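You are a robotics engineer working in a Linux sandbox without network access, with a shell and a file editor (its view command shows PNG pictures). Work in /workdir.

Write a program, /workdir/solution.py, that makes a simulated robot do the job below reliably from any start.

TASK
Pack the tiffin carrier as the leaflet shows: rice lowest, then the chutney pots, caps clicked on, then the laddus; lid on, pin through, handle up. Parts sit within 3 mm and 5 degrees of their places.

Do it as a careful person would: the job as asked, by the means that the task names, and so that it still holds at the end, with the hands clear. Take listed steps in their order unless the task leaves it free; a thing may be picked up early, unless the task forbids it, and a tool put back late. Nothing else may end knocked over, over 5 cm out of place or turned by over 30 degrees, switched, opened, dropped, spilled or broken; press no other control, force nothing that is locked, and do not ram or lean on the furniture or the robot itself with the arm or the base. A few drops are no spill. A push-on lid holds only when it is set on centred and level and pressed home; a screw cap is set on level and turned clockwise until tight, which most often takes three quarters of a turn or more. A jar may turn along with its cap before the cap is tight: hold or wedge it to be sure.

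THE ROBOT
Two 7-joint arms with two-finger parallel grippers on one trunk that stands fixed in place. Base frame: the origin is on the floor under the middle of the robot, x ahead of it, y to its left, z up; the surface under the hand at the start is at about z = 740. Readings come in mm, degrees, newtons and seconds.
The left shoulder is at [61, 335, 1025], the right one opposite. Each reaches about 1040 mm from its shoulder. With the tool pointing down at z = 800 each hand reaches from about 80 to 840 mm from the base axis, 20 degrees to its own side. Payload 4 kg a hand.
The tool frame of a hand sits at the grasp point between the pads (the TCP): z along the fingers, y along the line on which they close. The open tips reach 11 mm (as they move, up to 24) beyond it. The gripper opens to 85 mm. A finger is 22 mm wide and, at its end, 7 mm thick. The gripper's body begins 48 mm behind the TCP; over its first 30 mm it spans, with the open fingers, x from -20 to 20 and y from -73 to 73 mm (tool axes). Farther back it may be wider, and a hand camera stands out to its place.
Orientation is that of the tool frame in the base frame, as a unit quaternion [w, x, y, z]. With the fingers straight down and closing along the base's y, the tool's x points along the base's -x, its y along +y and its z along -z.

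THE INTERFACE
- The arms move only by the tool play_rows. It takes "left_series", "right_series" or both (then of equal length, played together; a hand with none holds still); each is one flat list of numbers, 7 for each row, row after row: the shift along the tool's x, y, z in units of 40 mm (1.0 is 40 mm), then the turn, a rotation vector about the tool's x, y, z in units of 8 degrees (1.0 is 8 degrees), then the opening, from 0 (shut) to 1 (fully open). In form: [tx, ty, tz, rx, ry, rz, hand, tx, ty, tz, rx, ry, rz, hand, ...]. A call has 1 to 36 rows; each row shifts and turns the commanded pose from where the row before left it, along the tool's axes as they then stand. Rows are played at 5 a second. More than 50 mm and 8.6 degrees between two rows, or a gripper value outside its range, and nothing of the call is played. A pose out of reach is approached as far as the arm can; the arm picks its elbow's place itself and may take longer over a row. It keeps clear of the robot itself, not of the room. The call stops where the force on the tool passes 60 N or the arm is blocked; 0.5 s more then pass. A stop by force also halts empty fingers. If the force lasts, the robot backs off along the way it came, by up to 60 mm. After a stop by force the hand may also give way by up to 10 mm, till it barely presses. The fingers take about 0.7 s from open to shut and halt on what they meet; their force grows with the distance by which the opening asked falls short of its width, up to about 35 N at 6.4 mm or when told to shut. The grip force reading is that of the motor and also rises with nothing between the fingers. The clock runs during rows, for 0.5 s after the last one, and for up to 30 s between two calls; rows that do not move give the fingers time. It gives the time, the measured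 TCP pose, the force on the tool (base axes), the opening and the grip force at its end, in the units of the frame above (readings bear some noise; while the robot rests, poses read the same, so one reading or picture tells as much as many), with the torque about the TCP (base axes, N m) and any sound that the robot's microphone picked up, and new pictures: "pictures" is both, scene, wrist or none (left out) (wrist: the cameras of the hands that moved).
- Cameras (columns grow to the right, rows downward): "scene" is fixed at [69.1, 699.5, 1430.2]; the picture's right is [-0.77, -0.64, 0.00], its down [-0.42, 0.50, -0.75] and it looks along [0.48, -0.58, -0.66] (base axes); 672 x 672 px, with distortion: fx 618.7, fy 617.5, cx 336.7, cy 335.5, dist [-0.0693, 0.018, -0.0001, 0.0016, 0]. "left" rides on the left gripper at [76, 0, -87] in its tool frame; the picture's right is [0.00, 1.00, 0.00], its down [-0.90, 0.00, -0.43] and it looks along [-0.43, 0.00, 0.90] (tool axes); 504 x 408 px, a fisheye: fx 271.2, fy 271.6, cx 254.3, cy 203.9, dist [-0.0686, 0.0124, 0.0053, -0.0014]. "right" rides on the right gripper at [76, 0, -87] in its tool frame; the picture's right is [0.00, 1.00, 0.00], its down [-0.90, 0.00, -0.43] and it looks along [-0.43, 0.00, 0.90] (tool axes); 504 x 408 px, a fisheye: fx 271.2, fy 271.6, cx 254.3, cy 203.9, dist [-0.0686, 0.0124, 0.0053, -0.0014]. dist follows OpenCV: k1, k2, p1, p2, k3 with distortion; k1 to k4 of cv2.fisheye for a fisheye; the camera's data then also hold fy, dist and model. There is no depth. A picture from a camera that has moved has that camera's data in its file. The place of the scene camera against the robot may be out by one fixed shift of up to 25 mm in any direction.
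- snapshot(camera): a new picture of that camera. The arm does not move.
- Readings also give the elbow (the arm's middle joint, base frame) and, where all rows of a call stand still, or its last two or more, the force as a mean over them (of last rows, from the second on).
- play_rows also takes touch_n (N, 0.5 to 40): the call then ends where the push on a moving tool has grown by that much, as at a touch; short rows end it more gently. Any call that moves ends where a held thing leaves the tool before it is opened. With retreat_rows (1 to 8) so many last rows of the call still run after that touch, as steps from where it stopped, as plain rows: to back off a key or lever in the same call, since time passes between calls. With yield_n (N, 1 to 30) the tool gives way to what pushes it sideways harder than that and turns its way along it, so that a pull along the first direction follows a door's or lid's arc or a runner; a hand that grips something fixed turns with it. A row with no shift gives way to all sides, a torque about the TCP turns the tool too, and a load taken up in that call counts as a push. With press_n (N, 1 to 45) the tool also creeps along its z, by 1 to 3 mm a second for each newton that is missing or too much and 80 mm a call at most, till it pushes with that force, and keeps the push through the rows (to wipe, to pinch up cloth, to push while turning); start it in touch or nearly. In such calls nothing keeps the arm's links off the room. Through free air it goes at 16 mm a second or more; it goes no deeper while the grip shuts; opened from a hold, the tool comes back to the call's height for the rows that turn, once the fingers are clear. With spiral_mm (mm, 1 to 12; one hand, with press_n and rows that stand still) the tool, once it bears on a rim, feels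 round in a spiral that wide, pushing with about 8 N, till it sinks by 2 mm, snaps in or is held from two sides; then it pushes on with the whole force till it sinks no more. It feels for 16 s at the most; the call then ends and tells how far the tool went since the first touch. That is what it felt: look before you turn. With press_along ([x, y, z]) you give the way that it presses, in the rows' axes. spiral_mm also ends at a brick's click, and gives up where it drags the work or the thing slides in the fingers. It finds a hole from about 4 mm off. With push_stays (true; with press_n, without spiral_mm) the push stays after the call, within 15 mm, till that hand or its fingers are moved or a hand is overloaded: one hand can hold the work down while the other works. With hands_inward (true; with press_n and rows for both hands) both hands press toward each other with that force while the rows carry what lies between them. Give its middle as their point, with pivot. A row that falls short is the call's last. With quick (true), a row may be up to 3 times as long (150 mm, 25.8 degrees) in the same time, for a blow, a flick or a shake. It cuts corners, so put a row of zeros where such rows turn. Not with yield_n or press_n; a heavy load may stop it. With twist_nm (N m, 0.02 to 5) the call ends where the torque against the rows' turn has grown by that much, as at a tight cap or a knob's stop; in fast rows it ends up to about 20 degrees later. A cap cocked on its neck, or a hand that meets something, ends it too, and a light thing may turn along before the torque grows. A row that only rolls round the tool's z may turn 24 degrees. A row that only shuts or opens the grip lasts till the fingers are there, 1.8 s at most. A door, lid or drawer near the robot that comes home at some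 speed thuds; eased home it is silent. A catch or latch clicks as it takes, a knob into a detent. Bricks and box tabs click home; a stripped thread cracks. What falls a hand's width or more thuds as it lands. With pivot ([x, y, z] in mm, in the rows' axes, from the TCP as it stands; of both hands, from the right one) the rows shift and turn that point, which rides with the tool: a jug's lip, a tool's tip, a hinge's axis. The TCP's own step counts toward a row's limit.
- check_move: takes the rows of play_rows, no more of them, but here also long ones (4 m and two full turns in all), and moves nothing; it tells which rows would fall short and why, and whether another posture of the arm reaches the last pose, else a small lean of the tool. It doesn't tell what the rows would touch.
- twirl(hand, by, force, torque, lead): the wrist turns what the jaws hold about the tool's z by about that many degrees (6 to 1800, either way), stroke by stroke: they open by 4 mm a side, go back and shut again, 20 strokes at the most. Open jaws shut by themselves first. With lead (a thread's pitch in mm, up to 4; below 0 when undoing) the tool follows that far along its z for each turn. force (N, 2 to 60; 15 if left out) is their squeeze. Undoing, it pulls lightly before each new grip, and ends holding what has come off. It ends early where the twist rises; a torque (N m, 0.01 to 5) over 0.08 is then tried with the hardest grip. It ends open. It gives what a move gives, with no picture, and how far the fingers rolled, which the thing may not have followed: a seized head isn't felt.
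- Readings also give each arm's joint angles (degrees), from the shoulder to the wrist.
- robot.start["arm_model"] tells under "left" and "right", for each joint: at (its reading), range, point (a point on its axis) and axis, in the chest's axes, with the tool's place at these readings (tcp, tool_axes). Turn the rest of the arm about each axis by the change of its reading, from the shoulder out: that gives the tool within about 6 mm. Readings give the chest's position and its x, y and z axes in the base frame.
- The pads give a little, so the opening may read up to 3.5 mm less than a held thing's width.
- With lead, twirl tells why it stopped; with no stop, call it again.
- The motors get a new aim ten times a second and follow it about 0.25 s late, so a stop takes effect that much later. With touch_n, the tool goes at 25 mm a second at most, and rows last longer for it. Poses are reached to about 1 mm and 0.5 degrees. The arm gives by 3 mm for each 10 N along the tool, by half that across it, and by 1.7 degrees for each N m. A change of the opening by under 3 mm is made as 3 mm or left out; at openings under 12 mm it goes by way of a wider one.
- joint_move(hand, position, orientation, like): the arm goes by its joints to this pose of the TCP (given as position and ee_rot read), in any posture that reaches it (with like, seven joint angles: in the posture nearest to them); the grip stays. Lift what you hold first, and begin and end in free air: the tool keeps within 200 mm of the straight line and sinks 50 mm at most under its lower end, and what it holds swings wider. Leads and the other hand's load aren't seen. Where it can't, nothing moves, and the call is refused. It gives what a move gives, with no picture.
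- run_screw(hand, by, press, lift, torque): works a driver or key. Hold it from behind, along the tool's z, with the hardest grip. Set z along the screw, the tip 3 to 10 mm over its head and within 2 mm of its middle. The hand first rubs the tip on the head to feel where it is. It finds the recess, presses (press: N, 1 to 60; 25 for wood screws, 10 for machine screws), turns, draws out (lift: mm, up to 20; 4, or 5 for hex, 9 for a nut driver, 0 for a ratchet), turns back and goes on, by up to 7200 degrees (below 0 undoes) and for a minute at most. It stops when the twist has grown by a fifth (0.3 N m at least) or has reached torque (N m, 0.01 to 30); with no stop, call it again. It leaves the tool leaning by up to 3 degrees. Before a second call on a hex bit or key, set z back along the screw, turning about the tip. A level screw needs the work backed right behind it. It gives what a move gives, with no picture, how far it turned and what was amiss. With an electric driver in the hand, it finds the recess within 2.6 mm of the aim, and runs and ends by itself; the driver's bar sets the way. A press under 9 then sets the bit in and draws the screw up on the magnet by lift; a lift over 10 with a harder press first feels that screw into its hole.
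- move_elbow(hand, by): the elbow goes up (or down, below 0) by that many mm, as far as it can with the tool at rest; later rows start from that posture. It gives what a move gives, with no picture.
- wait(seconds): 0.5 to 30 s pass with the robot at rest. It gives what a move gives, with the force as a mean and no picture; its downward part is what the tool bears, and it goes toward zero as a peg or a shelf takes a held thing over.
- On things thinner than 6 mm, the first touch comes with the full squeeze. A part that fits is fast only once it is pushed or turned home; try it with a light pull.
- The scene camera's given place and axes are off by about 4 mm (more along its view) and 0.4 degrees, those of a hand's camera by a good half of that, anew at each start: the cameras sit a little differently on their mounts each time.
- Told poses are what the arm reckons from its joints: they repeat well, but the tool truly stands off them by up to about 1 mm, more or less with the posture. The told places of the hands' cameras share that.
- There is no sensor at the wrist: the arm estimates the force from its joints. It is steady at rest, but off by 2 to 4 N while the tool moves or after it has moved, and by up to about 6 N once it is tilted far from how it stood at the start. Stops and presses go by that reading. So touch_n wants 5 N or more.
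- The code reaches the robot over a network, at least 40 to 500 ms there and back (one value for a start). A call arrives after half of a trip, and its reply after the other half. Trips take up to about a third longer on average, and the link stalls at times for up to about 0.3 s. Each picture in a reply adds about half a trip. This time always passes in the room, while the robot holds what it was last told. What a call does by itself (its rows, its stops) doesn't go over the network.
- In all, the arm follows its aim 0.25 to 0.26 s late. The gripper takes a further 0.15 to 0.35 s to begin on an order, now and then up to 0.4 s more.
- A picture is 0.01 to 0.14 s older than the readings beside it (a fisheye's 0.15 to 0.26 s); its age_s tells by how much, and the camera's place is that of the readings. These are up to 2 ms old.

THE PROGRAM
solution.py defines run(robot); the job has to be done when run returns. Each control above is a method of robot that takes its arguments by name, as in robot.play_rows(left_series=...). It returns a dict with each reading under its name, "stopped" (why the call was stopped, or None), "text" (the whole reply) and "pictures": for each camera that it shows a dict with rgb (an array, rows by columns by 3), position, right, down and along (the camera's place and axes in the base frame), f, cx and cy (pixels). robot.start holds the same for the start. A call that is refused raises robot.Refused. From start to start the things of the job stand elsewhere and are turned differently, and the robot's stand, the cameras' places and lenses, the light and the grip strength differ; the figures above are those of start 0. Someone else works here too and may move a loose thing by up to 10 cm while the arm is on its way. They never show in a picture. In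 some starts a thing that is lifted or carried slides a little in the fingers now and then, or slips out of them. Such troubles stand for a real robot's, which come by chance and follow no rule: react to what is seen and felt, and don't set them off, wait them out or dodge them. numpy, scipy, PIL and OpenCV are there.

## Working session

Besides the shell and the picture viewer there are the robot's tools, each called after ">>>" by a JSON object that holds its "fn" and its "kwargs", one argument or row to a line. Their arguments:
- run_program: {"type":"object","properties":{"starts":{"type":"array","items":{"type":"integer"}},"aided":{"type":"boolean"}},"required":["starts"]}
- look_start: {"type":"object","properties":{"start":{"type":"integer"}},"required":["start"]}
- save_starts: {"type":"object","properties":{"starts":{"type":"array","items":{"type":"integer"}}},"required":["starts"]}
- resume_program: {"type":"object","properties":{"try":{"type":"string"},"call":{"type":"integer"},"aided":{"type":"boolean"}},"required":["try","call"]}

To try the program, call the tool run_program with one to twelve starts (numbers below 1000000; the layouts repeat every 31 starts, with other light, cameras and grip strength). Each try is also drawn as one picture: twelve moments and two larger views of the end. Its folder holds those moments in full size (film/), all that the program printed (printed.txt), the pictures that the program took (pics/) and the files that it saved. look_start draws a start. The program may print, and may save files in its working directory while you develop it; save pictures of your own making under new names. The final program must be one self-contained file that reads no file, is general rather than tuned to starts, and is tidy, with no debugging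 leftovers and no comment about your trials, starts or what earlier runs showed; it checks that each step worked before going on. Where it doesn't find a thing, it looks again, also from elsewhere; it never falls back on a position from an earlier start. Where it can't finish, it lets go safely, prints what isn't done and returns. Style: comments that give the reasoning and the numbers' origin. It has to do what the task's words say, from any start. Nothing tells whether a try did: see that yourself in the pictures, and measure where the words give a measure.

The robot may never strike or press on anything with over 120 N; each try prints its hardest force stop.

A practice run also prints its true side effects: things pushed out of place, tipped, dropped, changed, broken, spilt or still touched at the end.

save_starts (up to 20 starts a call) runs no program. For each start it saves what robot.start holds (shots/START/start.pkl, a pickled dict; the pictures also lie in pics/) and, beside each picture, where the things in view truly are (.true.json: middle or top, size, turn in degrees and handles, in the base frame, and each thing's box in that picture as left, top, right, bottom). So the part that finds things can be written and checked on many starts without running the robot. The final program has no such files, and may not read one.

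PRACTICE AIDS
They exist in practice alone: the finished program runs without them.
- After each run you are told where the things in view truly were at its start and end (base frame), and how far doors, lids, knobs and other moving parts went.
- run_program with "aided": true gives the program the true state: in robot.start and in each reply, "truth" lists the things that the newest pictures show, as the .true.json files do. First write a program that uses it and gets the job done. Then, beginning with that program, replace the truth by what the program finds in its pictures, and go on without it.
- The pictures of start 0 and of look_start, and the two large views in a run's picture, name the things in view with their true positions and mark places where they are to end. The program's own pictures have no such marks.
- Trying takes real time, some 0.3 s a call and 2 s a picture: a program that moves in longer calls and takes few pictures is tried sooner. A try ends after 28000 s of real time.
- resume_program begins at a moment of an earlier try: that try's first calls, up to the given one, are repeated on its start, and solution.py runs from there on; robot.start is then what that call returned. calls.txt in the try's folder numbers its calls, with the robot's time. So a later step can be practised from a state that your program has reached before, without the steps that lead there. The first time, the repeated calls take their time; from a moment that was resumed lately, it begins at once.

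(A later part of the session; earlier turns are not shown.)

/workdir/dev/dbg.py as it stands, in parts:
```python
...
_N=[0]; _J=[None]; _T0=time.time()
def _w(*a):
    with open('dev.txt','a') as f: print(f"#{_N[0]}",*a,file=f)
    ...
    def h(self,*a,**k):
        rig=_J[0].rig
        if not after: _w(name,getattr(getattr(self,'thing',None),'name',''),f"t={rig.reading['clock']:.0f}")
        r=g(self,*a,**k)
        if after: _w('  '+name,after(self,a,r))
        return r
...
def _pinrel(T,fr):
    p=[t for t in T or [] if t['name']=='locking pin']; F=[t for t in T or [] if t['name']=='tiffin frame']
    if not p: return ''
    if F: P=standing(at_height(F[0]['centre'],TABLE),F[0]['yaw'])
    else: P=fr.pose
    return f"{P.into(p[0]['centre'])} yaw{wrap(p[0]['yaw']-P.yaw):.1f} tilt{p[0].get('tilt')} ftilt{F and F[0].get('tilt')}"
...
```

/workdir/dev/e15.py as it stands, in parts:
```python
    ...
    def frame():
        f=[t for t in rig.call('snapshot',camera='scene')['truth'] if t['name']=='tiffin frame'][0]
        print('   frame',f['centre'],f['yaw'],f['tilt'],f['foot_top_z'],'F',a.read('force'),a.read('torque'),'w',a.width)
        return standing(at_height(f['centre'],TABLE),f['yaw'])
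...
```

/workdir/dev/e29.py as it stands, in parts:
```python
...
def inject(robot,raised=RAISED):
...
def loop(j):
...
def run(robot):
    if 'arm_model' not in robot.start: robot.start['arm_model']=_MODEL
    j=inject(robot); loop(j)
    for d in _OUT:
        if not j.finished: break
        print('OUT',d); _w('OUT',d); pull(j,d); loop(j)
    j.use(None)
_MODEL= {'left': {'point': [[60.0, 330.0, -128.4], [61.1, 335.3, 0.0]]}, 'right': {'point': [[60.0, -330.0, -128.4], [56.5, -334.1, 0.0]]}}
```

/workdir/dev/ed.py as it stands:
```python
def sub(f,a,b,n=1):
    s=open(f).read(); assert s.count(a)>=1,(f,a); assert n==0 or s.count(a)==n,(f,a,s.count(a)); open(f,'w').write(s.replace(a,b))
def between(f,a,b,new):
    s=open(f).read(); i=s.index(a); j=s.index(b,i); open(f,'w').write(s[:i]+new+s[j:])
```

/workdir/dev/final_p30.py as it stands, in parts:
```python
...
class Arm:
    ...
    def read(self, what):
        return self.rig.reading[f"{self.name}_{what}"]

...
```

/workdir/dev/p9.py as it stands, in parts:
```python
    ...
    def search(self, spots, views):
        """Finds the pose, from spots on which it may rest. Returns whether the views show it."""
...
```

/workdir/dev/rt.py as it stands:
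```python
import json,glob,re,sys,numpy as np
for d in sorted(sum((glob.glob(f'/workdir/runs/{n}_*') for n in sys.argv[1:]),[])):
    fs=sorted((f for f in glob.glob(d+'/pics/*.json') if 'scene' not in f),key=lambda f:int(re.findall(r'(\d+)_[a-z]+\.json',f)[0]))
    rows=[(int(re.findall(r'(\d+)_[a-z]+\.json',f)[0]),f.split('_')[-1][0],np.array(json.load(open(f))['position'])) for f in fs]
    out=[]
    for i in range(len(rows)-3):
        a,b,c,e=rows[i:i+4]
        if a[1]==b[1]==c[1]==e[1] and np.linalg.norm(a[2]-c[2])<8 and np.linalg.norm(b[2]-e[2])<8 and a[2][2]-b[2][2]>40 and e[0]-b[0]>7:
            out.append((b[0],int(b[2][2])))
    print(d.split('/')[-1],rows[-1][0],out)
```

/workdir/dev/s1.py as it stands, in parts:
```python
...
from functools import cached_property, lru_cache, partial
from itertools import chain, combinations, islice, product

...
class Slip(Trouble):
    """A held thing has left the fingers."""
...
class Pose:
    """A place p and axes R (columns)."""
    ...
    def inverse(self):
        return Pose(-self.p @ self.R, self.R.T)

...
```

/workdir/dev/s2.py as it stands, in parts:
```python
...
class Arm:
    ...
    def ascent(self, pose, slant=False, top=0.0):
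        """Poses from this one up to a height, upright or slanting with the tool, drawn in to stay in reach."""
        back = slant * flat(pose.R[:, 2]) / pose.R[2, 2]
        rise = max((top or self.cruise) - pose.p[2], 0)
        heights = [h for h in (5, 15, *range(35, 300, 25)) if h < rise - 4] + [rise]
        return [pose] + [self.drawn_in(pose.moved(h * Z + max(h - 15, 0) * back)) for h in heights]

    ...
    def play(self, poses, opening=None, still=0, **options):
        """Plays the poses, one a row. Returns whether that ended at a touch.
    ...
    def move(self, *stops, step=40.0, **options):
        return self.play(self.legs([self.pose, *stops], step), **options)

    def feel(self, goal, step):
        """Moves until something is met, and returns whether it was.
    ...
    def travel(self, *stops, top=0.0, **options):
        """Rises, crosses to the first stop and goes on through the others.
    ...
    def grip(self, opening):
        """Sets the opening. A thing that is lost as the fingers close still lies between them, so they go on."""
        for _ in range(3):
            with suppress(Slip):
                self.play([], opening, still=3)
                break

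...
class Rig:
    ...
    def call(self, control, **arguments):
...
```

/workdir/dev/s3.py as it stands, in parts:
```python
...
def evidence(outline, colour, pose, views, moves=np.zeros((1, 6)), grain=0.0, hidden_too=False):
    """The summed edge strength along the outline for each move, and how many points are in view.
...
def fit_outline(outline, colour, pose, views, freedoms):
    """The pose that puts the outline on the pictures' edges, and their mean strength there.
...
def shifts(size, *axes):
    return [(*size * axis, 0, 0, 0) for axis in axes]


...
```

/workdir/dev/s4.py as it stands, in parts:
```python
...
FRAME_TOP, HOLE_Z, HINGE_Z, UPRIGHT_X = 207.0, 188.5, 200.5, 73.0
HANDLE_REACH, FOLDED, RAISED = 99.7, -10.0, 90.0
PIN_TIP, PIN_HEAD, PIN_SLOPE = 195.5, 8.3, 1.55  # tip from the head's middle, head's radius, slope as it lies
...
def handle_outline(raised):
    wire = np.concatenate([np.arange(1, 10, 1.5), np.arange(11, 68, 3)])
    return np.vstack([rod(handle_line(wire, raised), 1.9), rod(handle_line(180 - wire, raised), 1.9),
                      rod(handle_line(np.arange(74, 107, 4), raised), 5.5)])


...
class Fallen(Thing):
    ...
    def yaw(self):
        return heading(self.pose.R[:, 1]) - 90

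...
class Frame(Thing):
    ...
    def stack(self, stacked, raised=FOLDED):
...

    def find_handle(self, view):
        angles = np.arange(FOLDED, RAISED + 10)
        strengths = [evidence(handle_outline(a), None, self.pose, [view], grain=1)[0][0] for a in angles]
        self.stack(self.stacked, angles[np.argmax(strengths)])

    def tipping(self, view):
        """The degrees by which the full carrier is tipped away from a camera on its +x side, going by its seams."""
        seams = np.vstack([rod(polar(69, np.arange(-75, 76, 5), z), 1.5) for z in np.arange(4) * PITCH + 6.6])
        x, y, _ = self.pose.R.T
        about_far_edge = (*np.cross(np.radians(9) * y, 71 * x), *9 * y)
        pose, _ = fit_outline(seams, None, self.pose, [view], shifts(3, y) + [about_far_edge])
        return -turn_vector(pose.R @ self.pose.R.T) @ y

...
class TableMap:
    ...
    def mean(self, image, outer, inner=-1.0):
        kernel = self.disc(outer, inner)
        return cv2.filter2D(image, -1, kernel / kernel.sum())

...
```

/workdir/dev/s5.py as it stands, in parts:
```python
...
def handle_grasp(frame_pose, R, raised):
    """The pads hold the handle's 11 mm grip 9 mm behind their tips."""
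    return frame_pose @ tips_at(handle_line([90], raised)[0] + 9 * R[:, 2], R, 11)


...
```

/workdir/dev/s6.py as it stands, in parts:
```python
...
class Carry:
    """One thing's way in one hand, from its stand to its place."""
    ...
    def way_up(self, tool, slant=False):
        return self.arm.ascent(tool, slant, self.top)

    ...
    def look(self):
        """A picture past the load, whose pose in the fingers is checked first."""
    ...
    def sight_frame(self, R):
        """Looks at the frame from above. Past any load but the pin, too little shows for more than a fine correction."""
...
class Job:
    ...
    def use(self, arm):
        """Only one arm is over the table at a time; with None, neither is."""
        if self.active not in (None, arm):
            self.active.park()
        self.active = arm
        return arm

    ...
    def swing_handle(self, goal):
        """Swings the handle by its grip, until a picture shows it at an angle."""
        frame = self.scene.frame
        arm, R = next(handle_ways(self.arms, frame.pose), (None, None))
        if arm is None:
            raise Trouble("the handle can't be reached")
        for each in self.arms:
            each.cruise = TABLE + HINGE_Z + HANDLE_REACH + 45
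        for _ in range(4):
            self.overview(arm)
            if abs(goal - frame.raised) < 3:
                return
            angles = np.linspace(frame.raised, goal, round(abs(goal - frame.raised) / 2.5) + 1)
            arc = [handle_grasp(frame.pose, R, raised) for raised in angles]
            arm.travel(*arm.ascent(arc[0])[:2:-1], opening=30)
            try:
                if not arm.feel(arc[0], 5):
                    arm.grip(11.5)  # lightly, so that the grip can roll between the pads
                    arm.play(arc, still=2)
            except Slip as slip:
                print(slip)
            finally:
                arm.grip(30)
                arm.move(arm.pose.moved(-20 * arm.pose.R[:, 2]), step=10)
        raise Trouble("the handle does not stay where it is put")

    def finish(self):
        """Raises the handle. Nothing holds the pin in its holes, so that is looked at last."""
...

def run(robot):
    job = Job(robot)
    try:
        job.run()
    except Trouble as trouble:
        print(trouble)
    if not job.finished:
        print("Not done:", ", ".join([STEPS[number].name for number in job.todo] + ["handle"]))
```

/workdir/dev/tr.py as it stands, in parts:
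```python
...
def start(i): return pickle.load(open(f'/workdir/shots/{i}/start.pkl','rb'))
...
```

>>> {"fn": "resume_program", "kwargs": {
  "try": "052_start1360",
  "call": 776,
  "aided": true
}}

```text
start 1360: the program ran to its end; ended at 5046 s after 1355 calls; force stops 0; side effects: none; picture: runs/059_start1360/film.png
truly, at the start (base frame, mm): tiffin frame middle [548.0, -117.0, 843.0], turned -172.0 degrees; rice tier middle [454.0, 57.0, 767.0], turned -90.0 degrees; tiffin tier middle [735.0, 76.0, 767.0], turned -107.0 degrees; tiffin tier middle [679.0, 286.0, 767.0], turned -115.0 degrees; chutney pot middle [419.0, -270.0, 755.0], turned 159.0 degrees; chutney pot middle [597.0, -279.0, 755.0], turned 145.0 degrees; chutney pot middle [471.0, -426.0, 755.0], turned -82.0 degrees; laddu middle [416.0, -104.0, 759.0], turned 34.0 degrees; laddu middle [415.0, -191.0, 759.0], turned -68.0 degrees; laddu middle [395.0, -461.0, 759.0], turned 64.0 degrees; laddu middle [710.0, -496.0, 759.0], turned -168.0 degrees; tiffin lid middle [480.0, 283.0, 755.0], turned -97.0 degrees; locking pin middle [760.0, -141.0, 746.0], turned -84.0 degrees; blue pot cap middle [720.0, -210.0, 745.0], turned 111.0 degrees; blue pot cap middle [590.0, -581.0, 745.0], turned 158.0 degrees; blue pot cap middle [797.0, -376.0, 745.0], turned -97.0 degrees
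truly, at the end (base frame, mm): tiffin frame middle [596.0, -44.0, 843.0], turned -93.0 degrees; rice tier middle [597.0, -45.0, 770.0], turned -159.0 degrees; tiffin tier middle [596.0, -43.0, 870.0], turned -79.0 degrees; tiffin tier middle [596.0, -43.0, 820.0], turned 17.0 degrees; tiffin lid middle [595.0, -44.0, 908.0], turned 153.0 degrees; locking pin middle [596.0, -45.0, 927.0], turned -92.0 degrees
truly, parts that move: tiffin handle turns from -100 (shut) to 0 (open) degrees: 0.7 at the start, -100 to 4.2 on the way, -1.3 at the end
  noticed: the pin is not at its place
finished True pin1.0 calls 159
OUT 5
  noticed: the pin has shifted
finished True pin1.0 calls 87
OUT 15
  noticed: the frame is no longer where it was
   the pin is not at its place
finished True pin1.4 calls 214
OUT 28
  noticed: the pin is not at its place
finished True pin0.0 calls 175
OUT 45
  noticed: the pin is not at its place
finished True pin1.4 calls 154
OUT 75
  noticed: the frame is no longer where it was
   the pin is not at its place
   the right arm was stopped in row 5 (right hand): the held thing left the tool
finished True pin1.4 calls 257
OUT 150
  noticed: the pin is not at its place
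finished True pin1.0 calls 124
```

```bash
cd /workdir/runs/059_start1360; grep -E "OUT|ALOFT|TROUBLE|find_handle|inspect|take |close|set_down|TEXT|fit frame h34" dev.txt | cut -c1-150 | awk 'NR<=125'
```

```text
#57   find_handle 90.0
#57   fit frame h344 s0.32 d[ 1.3 -0.1  0. ] e[-0.5 -1.   0.5]/0.8d 
#59   find_handle 91.0
#59   fit frame h345 s0.32 d[0.3 0.9 0. ] e[-0.2 -0.1  0.5]/0.3d 
#59   inspect pin NOT SEEN
#61   find_handle 91.0
#61   fit frame h345 s0.30 d[-0.3 -0.4  0. ] e[-0.4 -0.6  0.5]/-1.2d 
#61   inspect pin NOT SEEN
#64   find_handle 91.0
#64   fit frame h345 s0.29 d[0.2 0.5 0. ] e[-0.3 -0.1  0.5]/-0.1d 
#64   inspect pin NOT SEEN
#64 TROUBLE ['run', 'loop', 'h', 'finish'] h345 the pin is not at its place
#98   find_handle 91.0
#98   fit frame h344 s0.32 d[ 0.6 -0.4  0. ] e[-0.1 -0.7  0.5]/0.4d 
#108   find_handle -10.0
#108   fit frame h344 s0.38 d[-0.6  0.2  0. ] e[-0.8  0.5  0.5]/-0.8d 
#114   ALOFT True s0.39 [190.6   5.8 111.5] slope34 yaw-177 e[-0.1  1.   1.2]/-0.1d 3.3s
#114 take pin  right [ 567.8 -284.1] lean15  t=2138 real=242
#124   close w16.8 f22.0 off[-0.6  0.  -0.5]
#135   set_down [-0.2 -0.6  2.5] 
#140   fit frame h346 s0.38 d[ 0.5 -3.4  0. ] e[-0.2  0.2  0.5]/-0.3d 
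#140   inspect 13 seen[-2.4 -0.1] TRUE lid off[-2.  -0.1] foot0.4 tilt0
#143   fit frame h346 s0.37 d[-0.2  0.   0. ] e[-0.4  0.2  0.5]/-0.4d 
#143   inspect 13 seen[-2.4 -0.1] TRUE lid off[-2.  -0.1] foot0.4 tilt0
#143   inspect 13 seen[-2.4 -0.1] TRUE lid off[-2.  -0.1] foot0.4 tilt0
#151   set_down [0.  0.2 0.1] 
#155   fit frame h345 s0.38 d[ 0.1 -0.2  0. ] e[-0.3 -0.1  0.5]/-0.2d 
#155   inspect 13 seen[-0.4 -0.2] TRUE lid off[0. 0.] foot0.4 tilt0
#155   inspect 13 seen[-0.4 -0.2] TRUE lid off[0. 0.] foot0.4 tilt0
#157   fit frame h346 s0.37 d[-0.5  0.5  0. ] e[-0.8  0.5  0.5]/-0.6d 
#157 take pin  right [ 546. -436.] lean30  t=2232 real=339
#167   close w16.4 f24.3 off[0.2 0.  0.1]
#190   find_handle -10.0
#190   fit frame h345 s0.38 d[-0.8  0.1  0. ] e[-0.  -0.1  0.5]/-0.1d 
#190   inspect 14 seen[ 3.2 -0. ] TRUE pin off[3.  1.1] foot-9.5 tilt0
#190   inspect 13 seen[-0.4 -0.2] TRUE lid off[0. 0.] foot0.4 tilt0
#190   inspect 14 seen[ 3.2 -0. ] TRUE pin off[3.  1.1] foot-9.5 tilt0
#197   set_down [ 0.1 -0.6 -0.4] 
#201   find_handle -10.0
#201   fit frame h346 s0.38 d[-0.1  0.7  0. ] e[-0.1  0.7  0.5]/-0.3d 
#201   inspect 13 seen[0.2 0. ] TRUE lid off[0. 0.] foot0.4 tilt0
#201   inspect 14 seen[ 0.5 -0. ] TRUE pin off[0. 0.] foot-9.5 tilt0
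#203   find_handle -10.0
#203   fit frame h344 s0.39 d[ 0.  -0.6  0. ] e[-0.1  0.   0.5]/0.0d 
#212   find_handle 89.0
#212   fit frame h345 s0.31 d[1.2 0.8 0. ] e[-0.9  0.8  0.5]/-0.4d 
#214   find_handle 90.0
#214   fit frame h345 s0.35 d[-0.1 -0.2  0. ] e[-1.   0.6  0.5]/-0.2d 
#214   inspect 14 seen[-0.3 -0. ] TRUE pin off[-1. -0.] foot-9.5 tilt0
#214 OUT 5
#216   find_handle 90.0
#216   fit frame h345 s0.34 d[0.2 0.2 0. ] e[-0.8  0.7  0.5]/-0.2d 
#225   find_handle -7.0
#225   fit frame h345 s0.37 d[ 0.3 -0.3  0. ] e[-1.5  0.4  0.5]/0.0d 
#233   find_handle -9.0
#233   fit frame h346 s0.35 d[ 0.  -0.8  0. ] e[-1.5 -0.3  0.5]/1.0d 
#235   find_handle -9.0
#235   fit frame h345 s0.37 d[0.2 1.  0. ] e[-1.3  0.7  0.5]/-0.6d 
#235   inspect 14 seen[-0.3 -0. ] TRUE pin off[ 0.1 -1. ] foot-9.5 tilt0
#244   find_handle -9.0
#244   fit frame h345 s0.37 d[-0.2 -0.2  0. ] e[-1.5  0.5  0.5]/-0.7d 
#253   find_handle 90.0
#253   fit frame h346 s0.36 d[-0.7 -0.8  0. ] e[-0.2 -0.2  0.5]/0.3d 
#255   find_handle 90.0
#255   fit frame h345 s0.34 d[-0.2  0.1  0. ] e[-0.3 -0.1  0.5]/0.3d 
#255   inspect 14 seen[ 5.5 -0. ] TRUE pin off[5.9 1.4] foot-9.5 tilt0
#255 TROUBLE ['<module>', 'run', 'loop', 'h'] h345 the pin has shifted
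#291   find_handle 90.0
#291   fit frame h343 s0.35 d[0.3 0.4 0. ] e[ 0.2 -0.1  0.5]/0.5d 
#301   find_handle -10.0
#301   fit frame h345 s0.38 d[-0.2 -0.2  0. ] e[-1.  -0.4  0.5]/0.4d 
#303   find_handle -10.0
#303   fit frame h345 s0.38 d[-0.2 -0.3  0. ] e[-1.2 -0.6  0.5]/0.9d 
#303   inspect 14 seen[ 5.5 -0. ] TRUE pin off[6.  0.4] foot-9.5 tilt0
#305   find_handle -10.0
#305   fit frame h345 s0.38 d[0.4 0.5 0. ] e[-0.7 -0.1  0.5]/0.2d 
#305   inspect 13 seen[-0.2 -0.2] TRUE lid off[ 0.1 -1. ] foot0.4 tilt0
#305   inspect 14 seen[ 5.7 -0. ] TRUE pin off[6.  0.4] foot-9.5 tilt0
#312   set_down [-0.1 -0.1 -0.7] 
#316   find_handle -10.0
#316   fit frame h345 s0.38 d[-0.5  0.1  0. ] e[-1.2 -0.   0.5]/0.2d 
#316   inspect 13 seen[-0.2 -0. ] TRUE lid off[ 0.1 -1. ] foot0.4 tilt0
#316   inspect 14 seen[-0.5 -0. ] TRUE pin off[ 0.1 -1. ] foot-9.5 tilt0
#318   find_handle -9.0
#318   fit frame h345 s0.37 d[-0.2  0.   0. ] e[-1.4 -0.   0.5]/0.1d 
#327   find_handle 90.0
#327   fit frame h346 s0.32 d[ 1.9 -0.7  0. ] e[0.4 0.3 0.5]/1.9d 
#329   find_handle 91.0
#329   fit frame h345 s0.35 d[0.3 0.3 0. ] e[0.8 0.5 0.5]/0.2d 
#329   inspect 14 seen[-0.3 -0. ] TRUE pin off[-1.  -0.1] foot-9.5 tilt0
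#329 OUT 15
#331   find_handle 91.0
#331   fit frame h344 s0.37 d[-0.3  0.3  0. ] e[0.4 0.8 0.5]/0.3d 
#340   find_handle -10.0
#340   fit frame h346 s0.40 d[-0.2  0.   0. ] e[-0.8  0.8  0.5]/0.3d 
#342   find_handle -10.0
#342   fit frame h345 s0.37 d[0.2 0.1 0. ] e[-0.6  0.9  0.5]/0.2d 
#342   inspect 14 seen[-0.5 -0. ] TRUE pin off[-0.9 -1.1] foot-9.5 tilt0
#351   find_handle -10.0
#351   fit frame h344 s0.38 d[ 0.1 -0.4  0. ] e[-0.5  0.5  0.5]/0.6d 
#360   find_handle 90.0
#360   fit frame h346 s0.21 d[0. 0. 0.] e[-7.5 -0.5  0.5]/-0.4d FAIL
#360 TROUBLE ['finish', 'h', 'swing_handle', 'h'] h346 the frame is no longer where it was
#394   find_handle 94.0
#394   fit frame h345 s0.31 d[0.5 0.3 0. ] e[-0.6  0.9  0.5]/-0.6d 
#404   find_handle -10.0
#404   fit frame h344 s0.39 d[ 0.5 -1.   0. ] e[-0.1 -0.1  0.5]/-0.1d 
#406   find_handle -10.0
#406   fit frame h346 s0.37 d[-0.1  0.3  0. ] e[-0.2  0.2  0.5]/-1.0d 
#406   inspect pin NOT SEEN
#408   find_handle -10.0
#408   fit frame h344 s0.36 d[ 0.4 -0.3  0. ] e[ 0.2 -0.   0.5]/-0.4d 
#408   inspect pin NOT SEEN
#410   find_handle -10.0
#410   fit frame h346 s0.37 d[-0.8  0.2  0. ] e[-0.6  0.2  0.5]/-0.7d 
#410   inspect pin NOT SEEN
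#410 TROUBLE ['<module>', 'run', 'loop', 'take_stock'] h346 the pin is not at its place
#449   ALOFT True s0.36 [105.5   1.3 187.5] slope-2 yaw-179 e[-0.4  0.  -2.2]/0.2d 3.7s
#449 take pin  right [ 576.1 -202.3] lean0  t=2919 real=966
#457   close w16.8 f25.1 off[-0.6  0.  -0. ]
#469   set_down [-0.2 -0.7  0.5] 
#473   fit frame h345 s0.36 d[ 0.3 -0.3  0. ] e[-0.1 -0.2  0.5]/0.4d 
#473   inspect 13 seen[-0.6  0.3] TRUE lid off[0. 0.] foot0.4 tilt0
#475   fit frame h346 s0.37 d[0.  0.1 0. ] e[-0.1 -0.1  0.5]/0.1d 
#475   inspect 13 seen[-0.4  0.2] TRUE lid off[0. 0.] foot0.4 tilt0
```

```bash
cd /workdir/runs/059_start1360; grep -E "OUT|ALOFT|TROUBLE|tipping|thread|fit frame h3[01]" dev.txt | cut -c1-150 | sed 's/ftilt//; s/tilt//' | awk 'NR<=110'
```

```text
#64 TROUBLE ['run', 'loop', 'h', 'finish'] h345 the pin is not at its place
#114   ALOFT True s0.39 [190.6   5.8 111.5] slope34 yaw-177 e[-0.1  1.   1.2]/-0.1d 3.3s
#168 thread pin t=2259
#171   fit frame h310 s0.35 d[ 1.6 -0.6  0. ] e[ 0.8 -0.1  0.5]/-0.2d 
#175   tipping 0.1 F[-0.5 -1.2  1.8] pin [187.1   0.5 190. ] yaw0.0 5 0
#177   tipping 0.0 F[-0.8 -0.4  2. ] pin [168.1   0.9 190. ] yaw0.0 5 0
#179   tipping 0.0 F[-0.9 -1.4  2.7] pin [158.1   0.5 190. ] yaw0.0 5 0
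#181   tipping 0.2 F[-2.3 -1.9  2.4] pin [ 40.    1.4 190. ] yaw0.0 4 0
#183   tipping 0.2 F[-0.8 -0.3  2.7] pin [ 22.    0.8 188. ] yaw0.0 4 0
#185   tipping 0.3 F[-1.1 -0.1  3.2] pin [ 13.   -0.5 190. ] yaw0.0 4 0
#214 OUT 5
#255 TROUBLE ['<module>', 'run', 'loop', 'h'] h345 the pin has shifted
#329 OUT 15
#360 TROUBLE ['finish', 'h', 'swing_handle', 'h'] h346 the frame is no longer where it was
#410 TROUBLE ['<module>', 'run', 'loop', 'take_stock'] h346 the pin is not at its place
#449   ALOFT True s0.36 [105.5   1.3 187.5] slope-2 yaw-179 e[-0.4  0.  -2.2]/0.2d 3.7s
#510 thread pin t=3072
#512   fit frame h310 s0.33 d[ 1.  -0.4  0. ] e[ 0.8 -0.7  0.5]/0.3d 
#517   tipping 0.2 F[0.1 1.  2.4] pin [185.1   2.7 191. ] yaw0.0 5 0
#519   tipping 2.1 F[2.1 0.4 1.3] pin [178.2   1.3 192. ] yaw0.0 5 0
#522   fit frame h310 s0.34 d[ 0.2 11.8  0. ] e[0.1 0.  0.5]/0.1d 
#526   tipping 0.1 F[-0.8  0.3  2.9] pin [185.2   0.7 193. ] yaw0.0 5 0
#528   tipping 2.3 F[2.1 0.9 0.3] pin [178.2   1.3 192. ] yaw0.0 5 0
#531   fit frame h307 s0.32 d[ 1.  11.3  0. ] e[0.1 0.3 0.5]/0.2d 
#535   tipping 0.2 F[-2.1 -0.2  1.4] pin [185.1   2.7 191. ] yaw-1.0 5 0
#537   tipping 0.2 F[-1.2  0.5  0.9] pin [165.2   0.6 191. ] yaw-1.0 4 0
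#539   tipping 0.0 F[-1.3 -0.3  1.9] pin [156.2   1.2 191. ] yaw-1.0 4 0
#541   tipping 0.3 F[-1.8  0.8  0.7] pin [ 38.   1. 190.] yaw-1.0 5 0
#543   tipping 0.2 F[-1.6  1.1  1.2] pin [ 19.   1. 188.] yaw0.0 4 0
#545   tipping 0.3 F[-0.8  1.5  2.4] pin [ 10.    0.5 188. ] yaw-1.0 5 0
#563 OUT 28
#600 TROUBLE ['run', 'loop', 'h', 'finish'] h346 the pin is not at its place
#652   ALOFT True s0.36 [119.5  -1.5 187.4] slope-1 yaw179 e[-0.6  0.  -1.9]/-0.4d 3.4s
#712 thread pin t=3539
#715   fit frame h311 s0.34 d[ 0.3 -0.2  0. ] e[-0.3 -0.1  0.5]/0.6d 
#719   tipping 0.3 F[-1.2  0.6  1.5] pin [186.3   2.  189. ] yaw1.0 4 0
#721   tipping 0.2 F[-1.   0.9  1.9] pin [166.3   1.6 190. ] yaw1.0 4 0
#723   tipping 0.3 F[-0.9  1.2  1.6] pin [157.3   1.  189. ] yaw1.0 4 0
#725   tipping 0.3 F[-0.   0.2  1.1] pin [ 39.    0.7 189. ] yaw1.0 5 0
#727   tipping 0.4 F[-1.  -0.1  1.4] pin [ 21.    0.5 189. ] yaw1.0 5 0
#729   tipping 0.3 F[-1.1  0.1  2.5] pin [ 10.    0.7 188. ] yaw1.0 5 0
#758 OUT 45
#795 TROUBLE ['run', 'loop', 'h', 'finish'] h346 the pin is not at its place
#845   ALOFT True s0.34 [144.1   2.6 141.3] slope33 yaw-178 e[-0.8  0.5 -0.8]/1.0d 4.0s
#897 thread pin t=3985
#900   fit frame h310 s0.35 d[0.7 0.3 0. ] e[0.5 0.4 0.5]/0.2d 
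#904   tipping -0.3 F[0.2 2.7 0.8] pin [185.2   1.7 189. ] yaw0.0 4 0
#906   tipping -0.2 F[-1.3 -0.5  0.8] pin [165.1   1.6 190. ] yaw0.0 4 0
#908   tipping -0.2 F[-1.1 -0.3  1.7] pin [155.2   1.1 190. ] yaw0.0 4 0
#910   tipping -0.2 F[1.3 1.8 0.7] pin [ 38.   1. 190.] yaw0.0 4 0
#912   tipping -0.1 F[0.5 0.5 1.8] pin [ 19.   1. 189.] yaw0.0 4 0
#914   tipping -0.0 F[0.3 0.4 2.6] pin [  9.   -0.5 190. ] yaw0.0 5 0
#932 OUT 75
#963 TROUBLE ['finish', 'h', 'swing_handle', 'h'] h345 the frame is no longer where it was
#1013 TROUBLE ['<module>', 'run', 'loop', 'take_stock'] h345 the pin is not at its place
#1054   ALOFT True s0.35 [161.8   4.9 130.5] slope34 yaw-178 e[ 0.2 -0.3  0.3]/-0.7d 3.5s
#1114 TROUBLE ['set_aside', 'h', 'leave', 'travel'] h310 the right arm was stopped in row 5 (right hand): the held thing left the tool
#1164 thread pin t=4607
#1166   fit frame h311 s0.34 d[ 0.6 -0.5  0. ] e[0.3 0.4 0.5]/0.6d 
#1170   tipping 0.0 F[-2.1  0.6 -0.7] pin [186.1   2.7 190. ] yaw0.0 140 0
#1172   tipping 0.2 F[-1.6  1.2  0.6] pin [167.1   1.7 189. ] yaw0.0 140 0
#1174   tipping -0.1 F[-2.   1.5  0.5] pin [158.1   2.3 189. ] yaw0.0 140 0
#1176   tipping 0.3 F[-1.8  1.8  0.1] pin [ 40.    0.1 188. ] yaw1.0 139 0
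#1178   tipping 0.3 F[-0.3 -0.2 -0.8] pin [ 22.    0.2 188. ] yaw1.0 139 0
#1180   tipping 0.3 F[-2.1  1.  -0.4] pin [ 11.    0.6 190. ] yaw1.0 139 0
#1209 OUT 150
#1246 TROUBLE ['run', 'loop', 'h', 'finish'] h345 the pin is not at its place
#1319 thread pin t=4963
#1321   fit frame h310 s0.34 d[ 0.6 -0.1  0. ] e[0.3 0.2 0.5]/0.3d 
#1325   tipping -0.1 F[ 0.1 -0.7  1.8] pin [184.2   0.6 191. ] yaw0.0 140 0
#1327   tipping 0.2 F[ 0.1 -1.3  0.3] pin [165.1   1.6 189. ] yaw1.0 139 0
#1329   tipping 0.0 F[ 0.3 -1.1  0.8] pin [154.1   2.1 189. ] yaw1.0 139 0
#1331   tipping 0.3 F[ 0.  -0.4  0.6] pin [ 38.   1. 190.] yaw0.0 139 0
#1333   tipping 0.3 F[0.1 0.6 1.4] pin [ 20.   1. 189.] yaw0.0 139 0
#1335   tipping 0.3 F[-1.   1.8  2.6] pin [  9.   -0.5 189. ] yaw0.0 139 0
```

```bash
cd /workdir/runs; python3 - <<'E'
import glob,re,numpy as np
rows=[]
for f in sorted(glob.glob('0[345][0-9]_*/dev.txt')):
    if int(f[:3])<33: continue
    L=open(f).read().split('\n'); 
    for i,l in enumerate(L):
        if ' thread pin' in l:
            seq=[]
            for m in L[i+1:]:
                if 'inspect' in m or 'TROUBLE' in m or 'overview' in m: break
                g=re.search(r'tipping (\S+) F\[(.*?)\] pin \[(.*?)\] yaw(\S+)',m)
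                if g: seq.append((float(g[1]),float(g[2].split()[0]),*map(float,g[3].split()),float(g[4])))
            if seq:
                s=np.array(seq); tries=int((s[:,2]>181).sum()); 
                miss=[(round(b[1]-a[1],1),round(b[0]-a[0],1)) for a,b in zip(s,s[1:]) if (a[2]>181 and b[2]>172) or (35<a[2]<44 and 28<b[2]<44)]
                print(f[:14],tries,s[0,3:].round(1),miss); rows.append([tries,*s[0,3:]])
r=np.array(rows); print(len(r),(r[:,0]>1).mean(),r[:,1:].mean(0),r[:,1:].std(0))
E
```

```text
033_start1/dev 1 [  0.5 190.    0. ] []
033_start3/dev 1 [  3.4 189.    0. ] []
033_start5/dev 1 [  2.6 189.    1. ] []
033_start7/dev 1 [  3. 189.   1.] []
035_start19/de 3 [  0.3 189.    1. ] [(np.float64(3.8), np.float64(2.6))]
035_start20/de 1 [  3.9 189.    0. ] []
035_start22/de 1 [  4.6 191.    0. ] []
035_start23/de 1 [  3. 189.   0.] []
036_start11/de 1 [  0.8 189.    0. ] []
036_start11/de 1 [-1.0e-01  1.9e+02 -1.0e+00] []
036_start12/de 1 [  2.3 190.    0. ] []
036_start24/de 1 [-1.00e-01  1.89e+02  1.00e+00] []
036_start27/de 1 [ -0.2 190.    0. ] [(np.float64(2.8), np.float64(2.1))]
036_start27/de 1 [ -0.3 190.    0. ] []
036_start28/de 1 [  2.4 189.    1. ] []
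037_start14/de 1 [  0.7 189.    0. ] []
037_start16/de 1 [  2. 190.   0.] []
037_start17/de 1 [  1.1 189.    0. ] []
037_start21/de 1 [ -0.9 189.    1. ] []
037_start25/de 1 [  1.4 189.    1. ] []
037_start29/de 1 [  0.6 190.    0. ] []
051_start1037/ 1 [ -2.7 190.    0. ] []
051_start1135/ 1 [ -3.5 190.    0. ] []
051_start1232/ 1 [  0. 191.   0.] []
051_start27/de 1 [ -0.5 189.    1. ] []
051_start28/de 1 [ -0. 189.   0.] []
051_start29/de 1 [  0.8 189.    0. ] []
059_start1360/ 1 [  0.5 190.    0. ] []
059_start1360/ 3 [  2.7 191.    0. ] [(np.float64(2.0), np.float64(1.9)), (np.float64(2.9), np.float64(2.2))]
059_start1360/ 1 [  2. 189.   1.] []
059_start1360/ 1 [  1.7 189.    0. ] []
059_start1360/ 1 [  2.7 190.    0. ] []
059_start1360/ 1 [  0.6 191.    0. ] []
33 0.06060606060606061 [  1.06969697 189.57575758   0.24242424] [1.7272302  0.69762815 0.49422747]
```

```bash
cd /workdir/dev; for n in 045 049 050 052; do python3 rt.py $n; done 2>&1 | cut -c1-200 | head -40
```

```text
045_start712 777 [(617, 1044), (627, 1046)]
045_start747 740 []
045_start779 733 []
045_start812 940 []
045_start844 795 []
045_start876 647 []
049_start1004 735 []
049_start1037 802 []
049_start1070 944 []
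049_start1102 908 []
049_start939 658 []
049_start972 594 []
050_start1135 1027 [(284, 949), (293, 949), (303, 949)]
050_start1167 667 []
050_start1199 718 []
050_start1232 710 []
050_start1264 648 [(321, 975)]
050_start1296 641 []
052_start1360 837 []
052_start1392 874 []
052_start1424 654 []
052_start1452 693 []
052_start1487 855 []
052_start1498 734 []
```

```bash
cd /workdir/dev; cat > p33.py <<'E'
from ed import *
sub('s1.py','from itertools import chain, combinations, islice, product','from itertools import chain, combinations, groupby, islice, product')
between('s4.py','    def find_handle(self, view):','    def tipping(self','''    def find_handle(self, view):
        """Swinging the handle may have dragged the carrier, so its angle is taken from where the lid shows."""
        pose, strength = fit_outline(self.rim, None, self.pose, [view], shifts(12, X, Y))
        if strength > self.sure:
            angles = np.arange(FOLDED, RAISED + 10)
            strengths = [evidence(handle_outline(a), None, pose, [view], grain=1)[0][0] for a in angles]
            self.pose = pose
            self.stack(self.stacked, angles[np.argmax(strengths)])

''')
between('s6.py','            angles = np.linspace(frame.raised, goal','            except Slip as slip:','''            start = handle_grasp(frame.pose, R, frame.raised)
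            arc = np.linspace(frame.raised, goal, round(abs(goal - frame.raised) / 2.5) + 1)
            arm.travel(*arm.ascent(start)[:2:-1], opening=30)
            try:
                for steep, part in () if arm.feel(start, 5) else groupby(arc, lambda raised: raised > 50):
                    # A light pinch lets the grip roll. Near the top even that lifts the carrier, so the pads only push.
                    arm.grip(15 if steep else 11.5)
                    arm.play([handle_grasp(frame.pose, R, raised) for raised in part], still=2)
''')
E
python3 p33.py; sed -n '/def swing_handle/,/def put_down/p' s6.py
python3 - <<'E'
s=open('/workdir/dev/e29.py').read()
i=s.index("    j=inject(robot); loop(j)"); j=s.index("    j.use(None)\n",i)
s=s[:i]+'''    j=inject(robot); loop(j)
    def truth():
        T=robot.snapshot(camera='scene')['truth']+robot.snapshot(camera=j.active.name)['truth']
        f=[t for t in T if t['name']=='tiffin frame'][0]; h=[t for t in T if t['name']=='tiffin handle']
        return f"{f['centre'][:2]} {f['yaw']} true {h and h[0]['now']+90:.1f} read {j.scene.frame.raised}"
    for k in range(8):
        try:
            n0=_N[0]; j.swing_handle(FOLDED); a=truth(); n1=_N[0]; j.finish(); print(a,n1-n0,'|',truth(),_N[0]-n1,j.packed[14].seen[0].round(1))
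        except Trouble as t: print(t); loop(j)
'''+s[j:]
open('/workdir/dev/e30.py','w').write(s)
E
bash mk2.sh s1.py s2.py s3.py s4.py s5.py s6.py dbg.py e30.py; python3 lint.py
```

```text
    def swing_handle(self, goal):
        """Swings the handle by its grip, until a picture shows it at an angle."""
        frame = self.scene.frame
        arm, R = next(handle_ways(self.arms, frame.pose), (None, None))
        if arm is None:
            raise Trouble("the handle can't be reached")
        for each in self.arms:
            each.cruise = TABLE + HINGE_Z + HANDLE_REACH + 45
        for _ in range(4):
            self.overview(arm)
            if abs(goal - frame.raised) < 3:
                return
            start = handle_grasp(frame.pose, R, frame.raised)
            arc = np.linspace(frame.raised, goal, round(abs(goal - frame.raised) / 2.5) + 1)
            arm.travel(*arm.ascent(start)[:2:-1], opening=30)
            try:
                for steep, part in () if arm.feel(start, 5) else groupby(arc, lambda raised: raised > 50):
                    # A light pinch lets the grip roll. Near the top even that lifts the carrier, so the pads only push.
                    arm.grip(15 if steep else 11.5)
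                    arm.play([handle_grasp(frame.pose, R, raised) for raised in part], still=2)
            except Slip as slip:
                print(slip)
            finally:
                arm.grip(30)
                arm.move(arm.pose.moved(-20 * arm.pose.R[:, 2]), step=10)
        raise Trouble("the handle does not stay where it is put")

    def finish(self):
        """Raises the handle. Nothing holds the pin in its holes, so that is looked at last."""
        self.swing_handle(RAISED)
        pin = self.packed[PIN_STEP]
        self.confirm(pin)
        if apart(pin.seen, pin.aim) > 4:  # 1 mm more than is allowed, as the frame is now found by its lid
            raise Trouble("the pin has shifted")
        self.finished = True

    def put_down(self):
undefined set()
unused {'_'}
self attrs set()
lines 2429 long []
```

>>> {"fn": "resume_program", "kwargs": {
  "try": "052_start1360",
  "call": 776,
  "aided": true
}}

```text
start 1360: the program ran to its end; ended at 2875 s after 446 calls; force stops 0; side effects: none; picture: runs/060_start1360/film.png
truly, at the start (base frame, mm): tiffin frame middle [548.0, -117.0, 843.0], turned -172.0 degrees; rice tier middle [454.0, 57.0, 767.0], turned -90.0 degrees; tiffin tier middle [735.0, 76.0, 767.0], turned -107.0 degrees; tiffin tier middle [679.0, 286.0, 767.0], turned -115.0 degrees; chutney pot middle [419.0, -270.0, 755.0], turned 159.0 degrees; chutney pot middle [597.0, -279.0, 755.0], turned 145.0 degrees; chutney pot middle [471.0, -426.0, 755.0], turned -82.0 degrees; laddu middle [416.0, -104.0, 759.0], turned 34.0 degrees; laddu middle [415.0, -191.0, 759.0], turned -68.0 degrees; laddu middle [395.0, -461.0, 759.0], turned 64.0 degrees; laddu middle [710.0, -496.0, 759.0], turned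 -168.0 degrees; tiffin lid middle [480.0, 283.0, 755.0], turned -97.0 degrees; locking pin middle [760.0, -141.0, 746.0], turned -84.0 degrees; blue pot cap middle [720.0, -210.0, 745.0], turned 111.0 degrees; blue pot cap middle [590.0, -581.0, 745.0], turned 158.0 degrees; blue pot cap middle [797.0, -376.0, 745.0], turned -97.0 degrees
truly, at the end (base frame, mm): tiffin frame middle [587.0, -97.0, 843.0], turned -93.0 degrees; rice tier middle [588.0, -98.0, 770.0], turned -159.0 degrees; tiffin tier middle [587.0, -97.0, 870.0], turned -81.0 degrees; tiffin tier middle [587.0, -98.0, 820.0], turned 17.0 degrees; tiffin lid middle [588.0, -98.0, 908.0], turned 152.0 degrees; locking pin middle [588.0, -97.0, 927.0], turned -93.0 degrees
truly, parts that move: tiffin handle turns from -100 (shut) to 0 (open) degrees: 0.7 at the start, -100 to 0.9 on the way, -0 at the end
  noticed: the pin is not at its place
finished True pin1.4 calls 149
[573.0, -96.0] -93.0 true -10.0 read -10.0 12 | [576.0, -96.0] -94.0 true 90.9 read 90.0 14 91.0
[576.0, -96.0] -94.0 true -8.2 read -8.0 12 | [577.0, -96.0] -94.0 true 90.3 read 90.0 14 91.2
[577.0, -96.0] -94.0 true -10.0 read -10.0 12 | [578.0, -96.0] -94.0 true 90.4 read 90.0 14 91.2
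[578.0, -96.0] -94.0 true -10.0 read -10.0 12 | [580.0, -96.0] -94.0 true 90.0 read 90.0 14 91.2
[580.0, -97.0] -94.0 true -10.0 read -10.0 12 | [582.0, -97.0] -95.0 true 90.1 read 90.0 14 91.0
[582.0, -97.0] -94.0 true -10.0 read -10.0 12 | [584.0, -97.0] -93.0 true 90.3 read 90.0 14 91.0
[584.0, -97.0] -93.0 true -10.0 read -10.0 12 | [586.0, -97.0] -93.0 true 90.3 read 90.0 14 91.0
[586.0, -97.0] -93.0 true -10.0 read -10.0 12 | [587.0, -97.0] -93.0 true 90.0 read 90.0 14 91.5
```

```bash
cd /workdir/dev; python3 - <<'E'
from ed import *
sub('s6.py','''                for steep, part in () if arm.feel(start, 5) else groupby(arc, lambda raised: raised > 50):
                    # A light pinch lets the grip roll. Near the top even that lifts the carrier, so the pads only push.
                    arm.grip(15 if steep else 11.5)
                    arm.play([handle_grasp(frame.pose, R, raised) for raised in part], still=2)
''','''                if not arm.feel(start, 5):
                    # A light pinch lets the grip roll. Near the top even that lifts the carrier, so the pads only push.
                    for steep, part in groupby(arc, lambda raised: raised > 50):
                        arm.grip(15 if steep else 11.5)
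                        arm.play([handle_grasp(frame.pose, R, raised) for raised in part], still=2)
''')
s=open('/workdir/dev/e29.py').read()
i=s.index("def run(robot):"); j=s.index("_MODEL=",i)
s=s[:i]+'''_DROP=[('sight',),('at',UPRIGHT_X-30,FRAME_TOP+1),('at',UPRIGHT_X-130,FRAME_TOP+30),('hole',UPRIGHT_X-22),('hole',-UPRIGHT_X+7),('at',UPRIGHT_X-170,FRAME_TOP+6)]
_th=Carry.thread
def _thr(self,fitting):
    if not _DROP: return _th(self,fitting)
    d=_DROP.pop(0); print('DROP',d); _w('DROP',d)
    arm,frame,place=self.arm,self.scene.frame,fitting.place
    goal=lambda tip,z=HOLE_Z: frame.pose@Pose((tip+PIN_TIP,0,z),place.R)@self.in_hand.inverse()
    self.sight_frame(place.R@self.in_hand.R.T)
    if d[0]=='at': arm.travel(*self.way_up(goal(*d[1:]))[::-1],top=self.top)
    if d[0]=='hole':
        arm.travel(*self.way_up(goal(UPRIGHT_X+14))[::-1],top=self.top); arm.move(goal(d[1]),step=5,still=2)
    arm.play([],40,still=8)
    T=arm.look().truth+arm.rig.call('snapshot',camera='scene')['truth']; print('  lies',_pinrel(T,frame))
    self.in_hand=None; arm.pivot=np.zeros(3)
    raise Slip('dropped')
def run(robot):
    if 'arm_model' not in robot.start: robot.start['arm_model']=_MODEL
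    j=inject(robot); Carry.thread=_thr
    try: j.finish()
    except Trouble as t: print('  noticed:',t)
    j.run(); print(j.finished,j.surveys)
'''+s[j:]
open('/workdir/dev/e31.py','w').write(s)
E
bash mk2.sh s1.py s2.py s3.py s4.py s5.py s6.py dbg.py e31.py; python3 lint.py
```

```text
undefined set()
unused {'_'}
self attrs set()
lines 2430 long []
```

>>> {"fn": "resume_program", "kwargs": {
  "try": "052_start1360",
  "call": 776,
  "aided": true
}}

```text
start 1360: the program ran to its end; ended at 3669 s after 757 calls; force stops 0; side effects: none; picture: runs/061_start1360/film.png
truly, at the start (base frame, mm): tiffin frame middle [548.0, -117.0, 843.0], turned -172.0 degrees; rice tier middle [454.0, 57.0, 767.0], turned -90.0 degrees; tiffin tier middle [735.0, 76.0, 767.0], turned -107.0 degrees; tiffin tier middle [679.0, 286.0, 767.0], turned -115.0 degrees; chutney pot middle [419.0, -270.0, 755.0], turned 159.0 degrees; chutney pot middle [597.0, -279.0, 755.0], turned 145.0 degrees; chutney pot middle [471.0, -426.0, 755.0], turned -82.0 degrees; laddu middle [416.0, -104.0, 759.0], turned 34.0 degrees; laddu middle [415.0, -191.0, 759.0], turned -68.0 degrees; laddu middle [395.0, -461.0, 759.0], turned 64.0 degrees; laddu middle [710.0, -496.0, 759.0], turned -168.0 degrees; tiffin lid middle [480.0, 283.0, 755.0], turned -97.0 degrees; locking pin middle [760.0, -141.0, 746.0], turned -84.0 degrees; blue pot cap middle [720.0, -210.0, 745.0], turned 111.0 degrees; blue pot cap middle [590.0, -581.0, 745.0], turned 158.0 degrees; blue pot cap middle [797.0, -376.0, 745.0], turned -97.0 degrees
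truly, at the end (base frame, mm): tiffin frame middle [574.0, -71.0, 843.0], turned -93.0 degrees; rice tier middle [574.0, -72.0, 770.0], turned -159.0 degrees; tiffin tier middle [573.0, -72.0, 870.0], turned -80.0 degrees; tiffin tier middle [573.0, -74.0, 820.0], turned 17.0 degrees; tiffin lid middle [573.0, -71.0, 908.0], turned 153.0 degrees; locking pin middle [574.0, -71.0, 927.0], turned -93.0 degrees
truly, parts that move: tiffin handle turns from -100 (shut) to 0 (open) degrees: 0.7 at the start, -100 to 0.7 on the way, 0.4 at the end
  noticed: the pin is not at its place
DROP ('sight',)
  lies [-216.3    0.7    6. ] yaw0.0 tilt5 ftilt0
dropped
DROP ('at', 43.0, 208.0)
  lies [121.6 -46.7   6. ] yaw25.0 tilt49 ftilt0
dropped
DROP ('at', -57.0, 237.0)
  lies [262.2 -15.3   6. ] yaw175.0 tilt175 ftilt0
dropped
DROP ('hole', 51.0)
  lies [158.6 -25.7   6. ] yaw16.0 tilt175 ftilt0
dropped
the right arm was stopped in row 6 (right hand): the held thing left the tool
DROP ('hole', -66.0)
  lies [ 51.1  -0.3 203. ] yaw1.0 tilt75 ftilt0
dropped
DROP ('at', -97.0, 213.0)
  lies [  8.   -0.6 210. ] yaw1.0 tilt72 ftilt0
dropped
True 9
```

```bash
cd /workdir/runs/061_start1360; grep -E "DROP|ALOFT|TROUBLE|take |TEXT|survey moved" dev.txt | cut -c1-150; grep -E "inspect" dev.txt | tail -4 | cut -c1-150
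```

```text
#55   survey moved [] missing [] odd 0
#64 TROUBLE ['<module>', 'run', 'h', 'finish'] h346 the pin is not at its place
#100   survey moved [] missing ['pin'] odd 5
#119   ALOFT True s0.38 [190.6   3.7 111.8] slope34 yaw-178 e[0.3 0.8 1.9]/-0.6d 4.1s
#119 take pin  right [ 565.5 -283.1] lean15  t=2145 real=216
#162 take pin  right [ 546. -436.] lean30  t=2240 real=289
#173 DROP ('sight',)
#176 TEXT ['heard: thud']
#178 TROUBLE ['<module>', 'run', 'run', 'step'] h309 dropped
#212   survey moved [('pin', array([578.,  30.]))] missing [] odd 0
#216 take pin  right [578.2  29.5] lean15  t=2371 real=363
#241 take pin  right [ 567. -352.] lean30  t=2440 real=406
#252 DROP ('at', 43.0, 208.0)
#256 TEXT ['heard: thud']
#258 TROUBLE ['<module>', 'run', 'run', 'step'] h228 dropped
#290   survey moved [('pin', array([ 552., -300.]))] missing [] odd 0
#296 take pin  right [ 551.6 -299.7] lean30  t=2571 real=485
#307 DROP ('at', -57.0, 237.0)
#311 TEXT ['heard: thud, thud']
#313 TROUBLE ['<module>', 'run', 'run', 'step'] h255 dropped
#345   survey moved [('pin', array([ 554., -265.]))] missing [] odd 0
#349 take pin  right [ 553.7 -265. ] lean0  t=2698 real=557
#373 take pin  right [ 567. -352.] lean30  t=2760 real=597
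#384 DROP ('hole', 51.0)
#389 TEXT ['heard: thud']
#391 TROUBLE ['<module>', 'run', 'run', 'step'] h207 dropped
#425   survey moved [('pin', array([ 558., -341.]))] missing [] odd 0
#431 take pin  right [ 558.2 -341.4] lean30  t=2895 real=683
#442 TEXT ['stopped in row 6 (right hand): the held thing left the tool; the commanded pose is now the measured one']
#442 TROUBLE ['step', 'take', '_t', 'reach'] h133 the right arm was stopped in row 6 (right hand): the held thing left the tool
#475   survey moved [('pin', array([ 542., -350.]))] missing [] odd 0
#481 take pin  right [ 542.4 -350.3] lean30  t=3014 real=747
#492 DROP ('hole', -66.0)
#499 TROUBLE ['<module>', 'run', 'run', 'step'] h207 dropped
#531   survey moved [] missing ['pin'] odd 5
#538   ALOFT True s0.34 [127.    1.  152.3] slope34 yaw-180 e[0.7 0.6 0.1]/-0.5d 3.6s
#538 take pin  right [ 565.4 -221.5] lean15  t=3166 real=847
#565 take pin  right [ 567. -310.] lean0  t=3236 real=907
#590 take pin  right [ 567. -352.] lean30  t=3296 real=943
#601 DROP ('at', -97.0, 213.0)
#609 TROUBLE ['<module>', 'run', 'run', 'step'] h231 dropped
#643   survey moved [] missing ['pin'] odd 5
#650   ALOFT True s0.37 [ 99.7   2.2 211.2] slope-0 yaw-179 e[ 0.1 -0.2  0.7]/-0.4d 3.9s
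#650 take pin  right [ 566.3 -199.6] lean0  t=3431 real=1028
#677 take pin  right [ 546. -457.] lean30  t=3492 real=1070
#730   inspect 14 seen[ 2.7 -0. ] TRUE pin off[ 3.  -0.9] foot-12.5 tilt72
#741   inspect 13 seen[-0.4 -0.3] TRUE lid off[0. 0.] foot0.4 tilt0
#741   inspect 14 seen[-0. -0.] TRUE pin off[-0.  1.] foot-12.5 tilt72
#755   inspect 14 seen[-0. -0.] TRUE pin off[0. 0.] foot-12.5 tilt72
```

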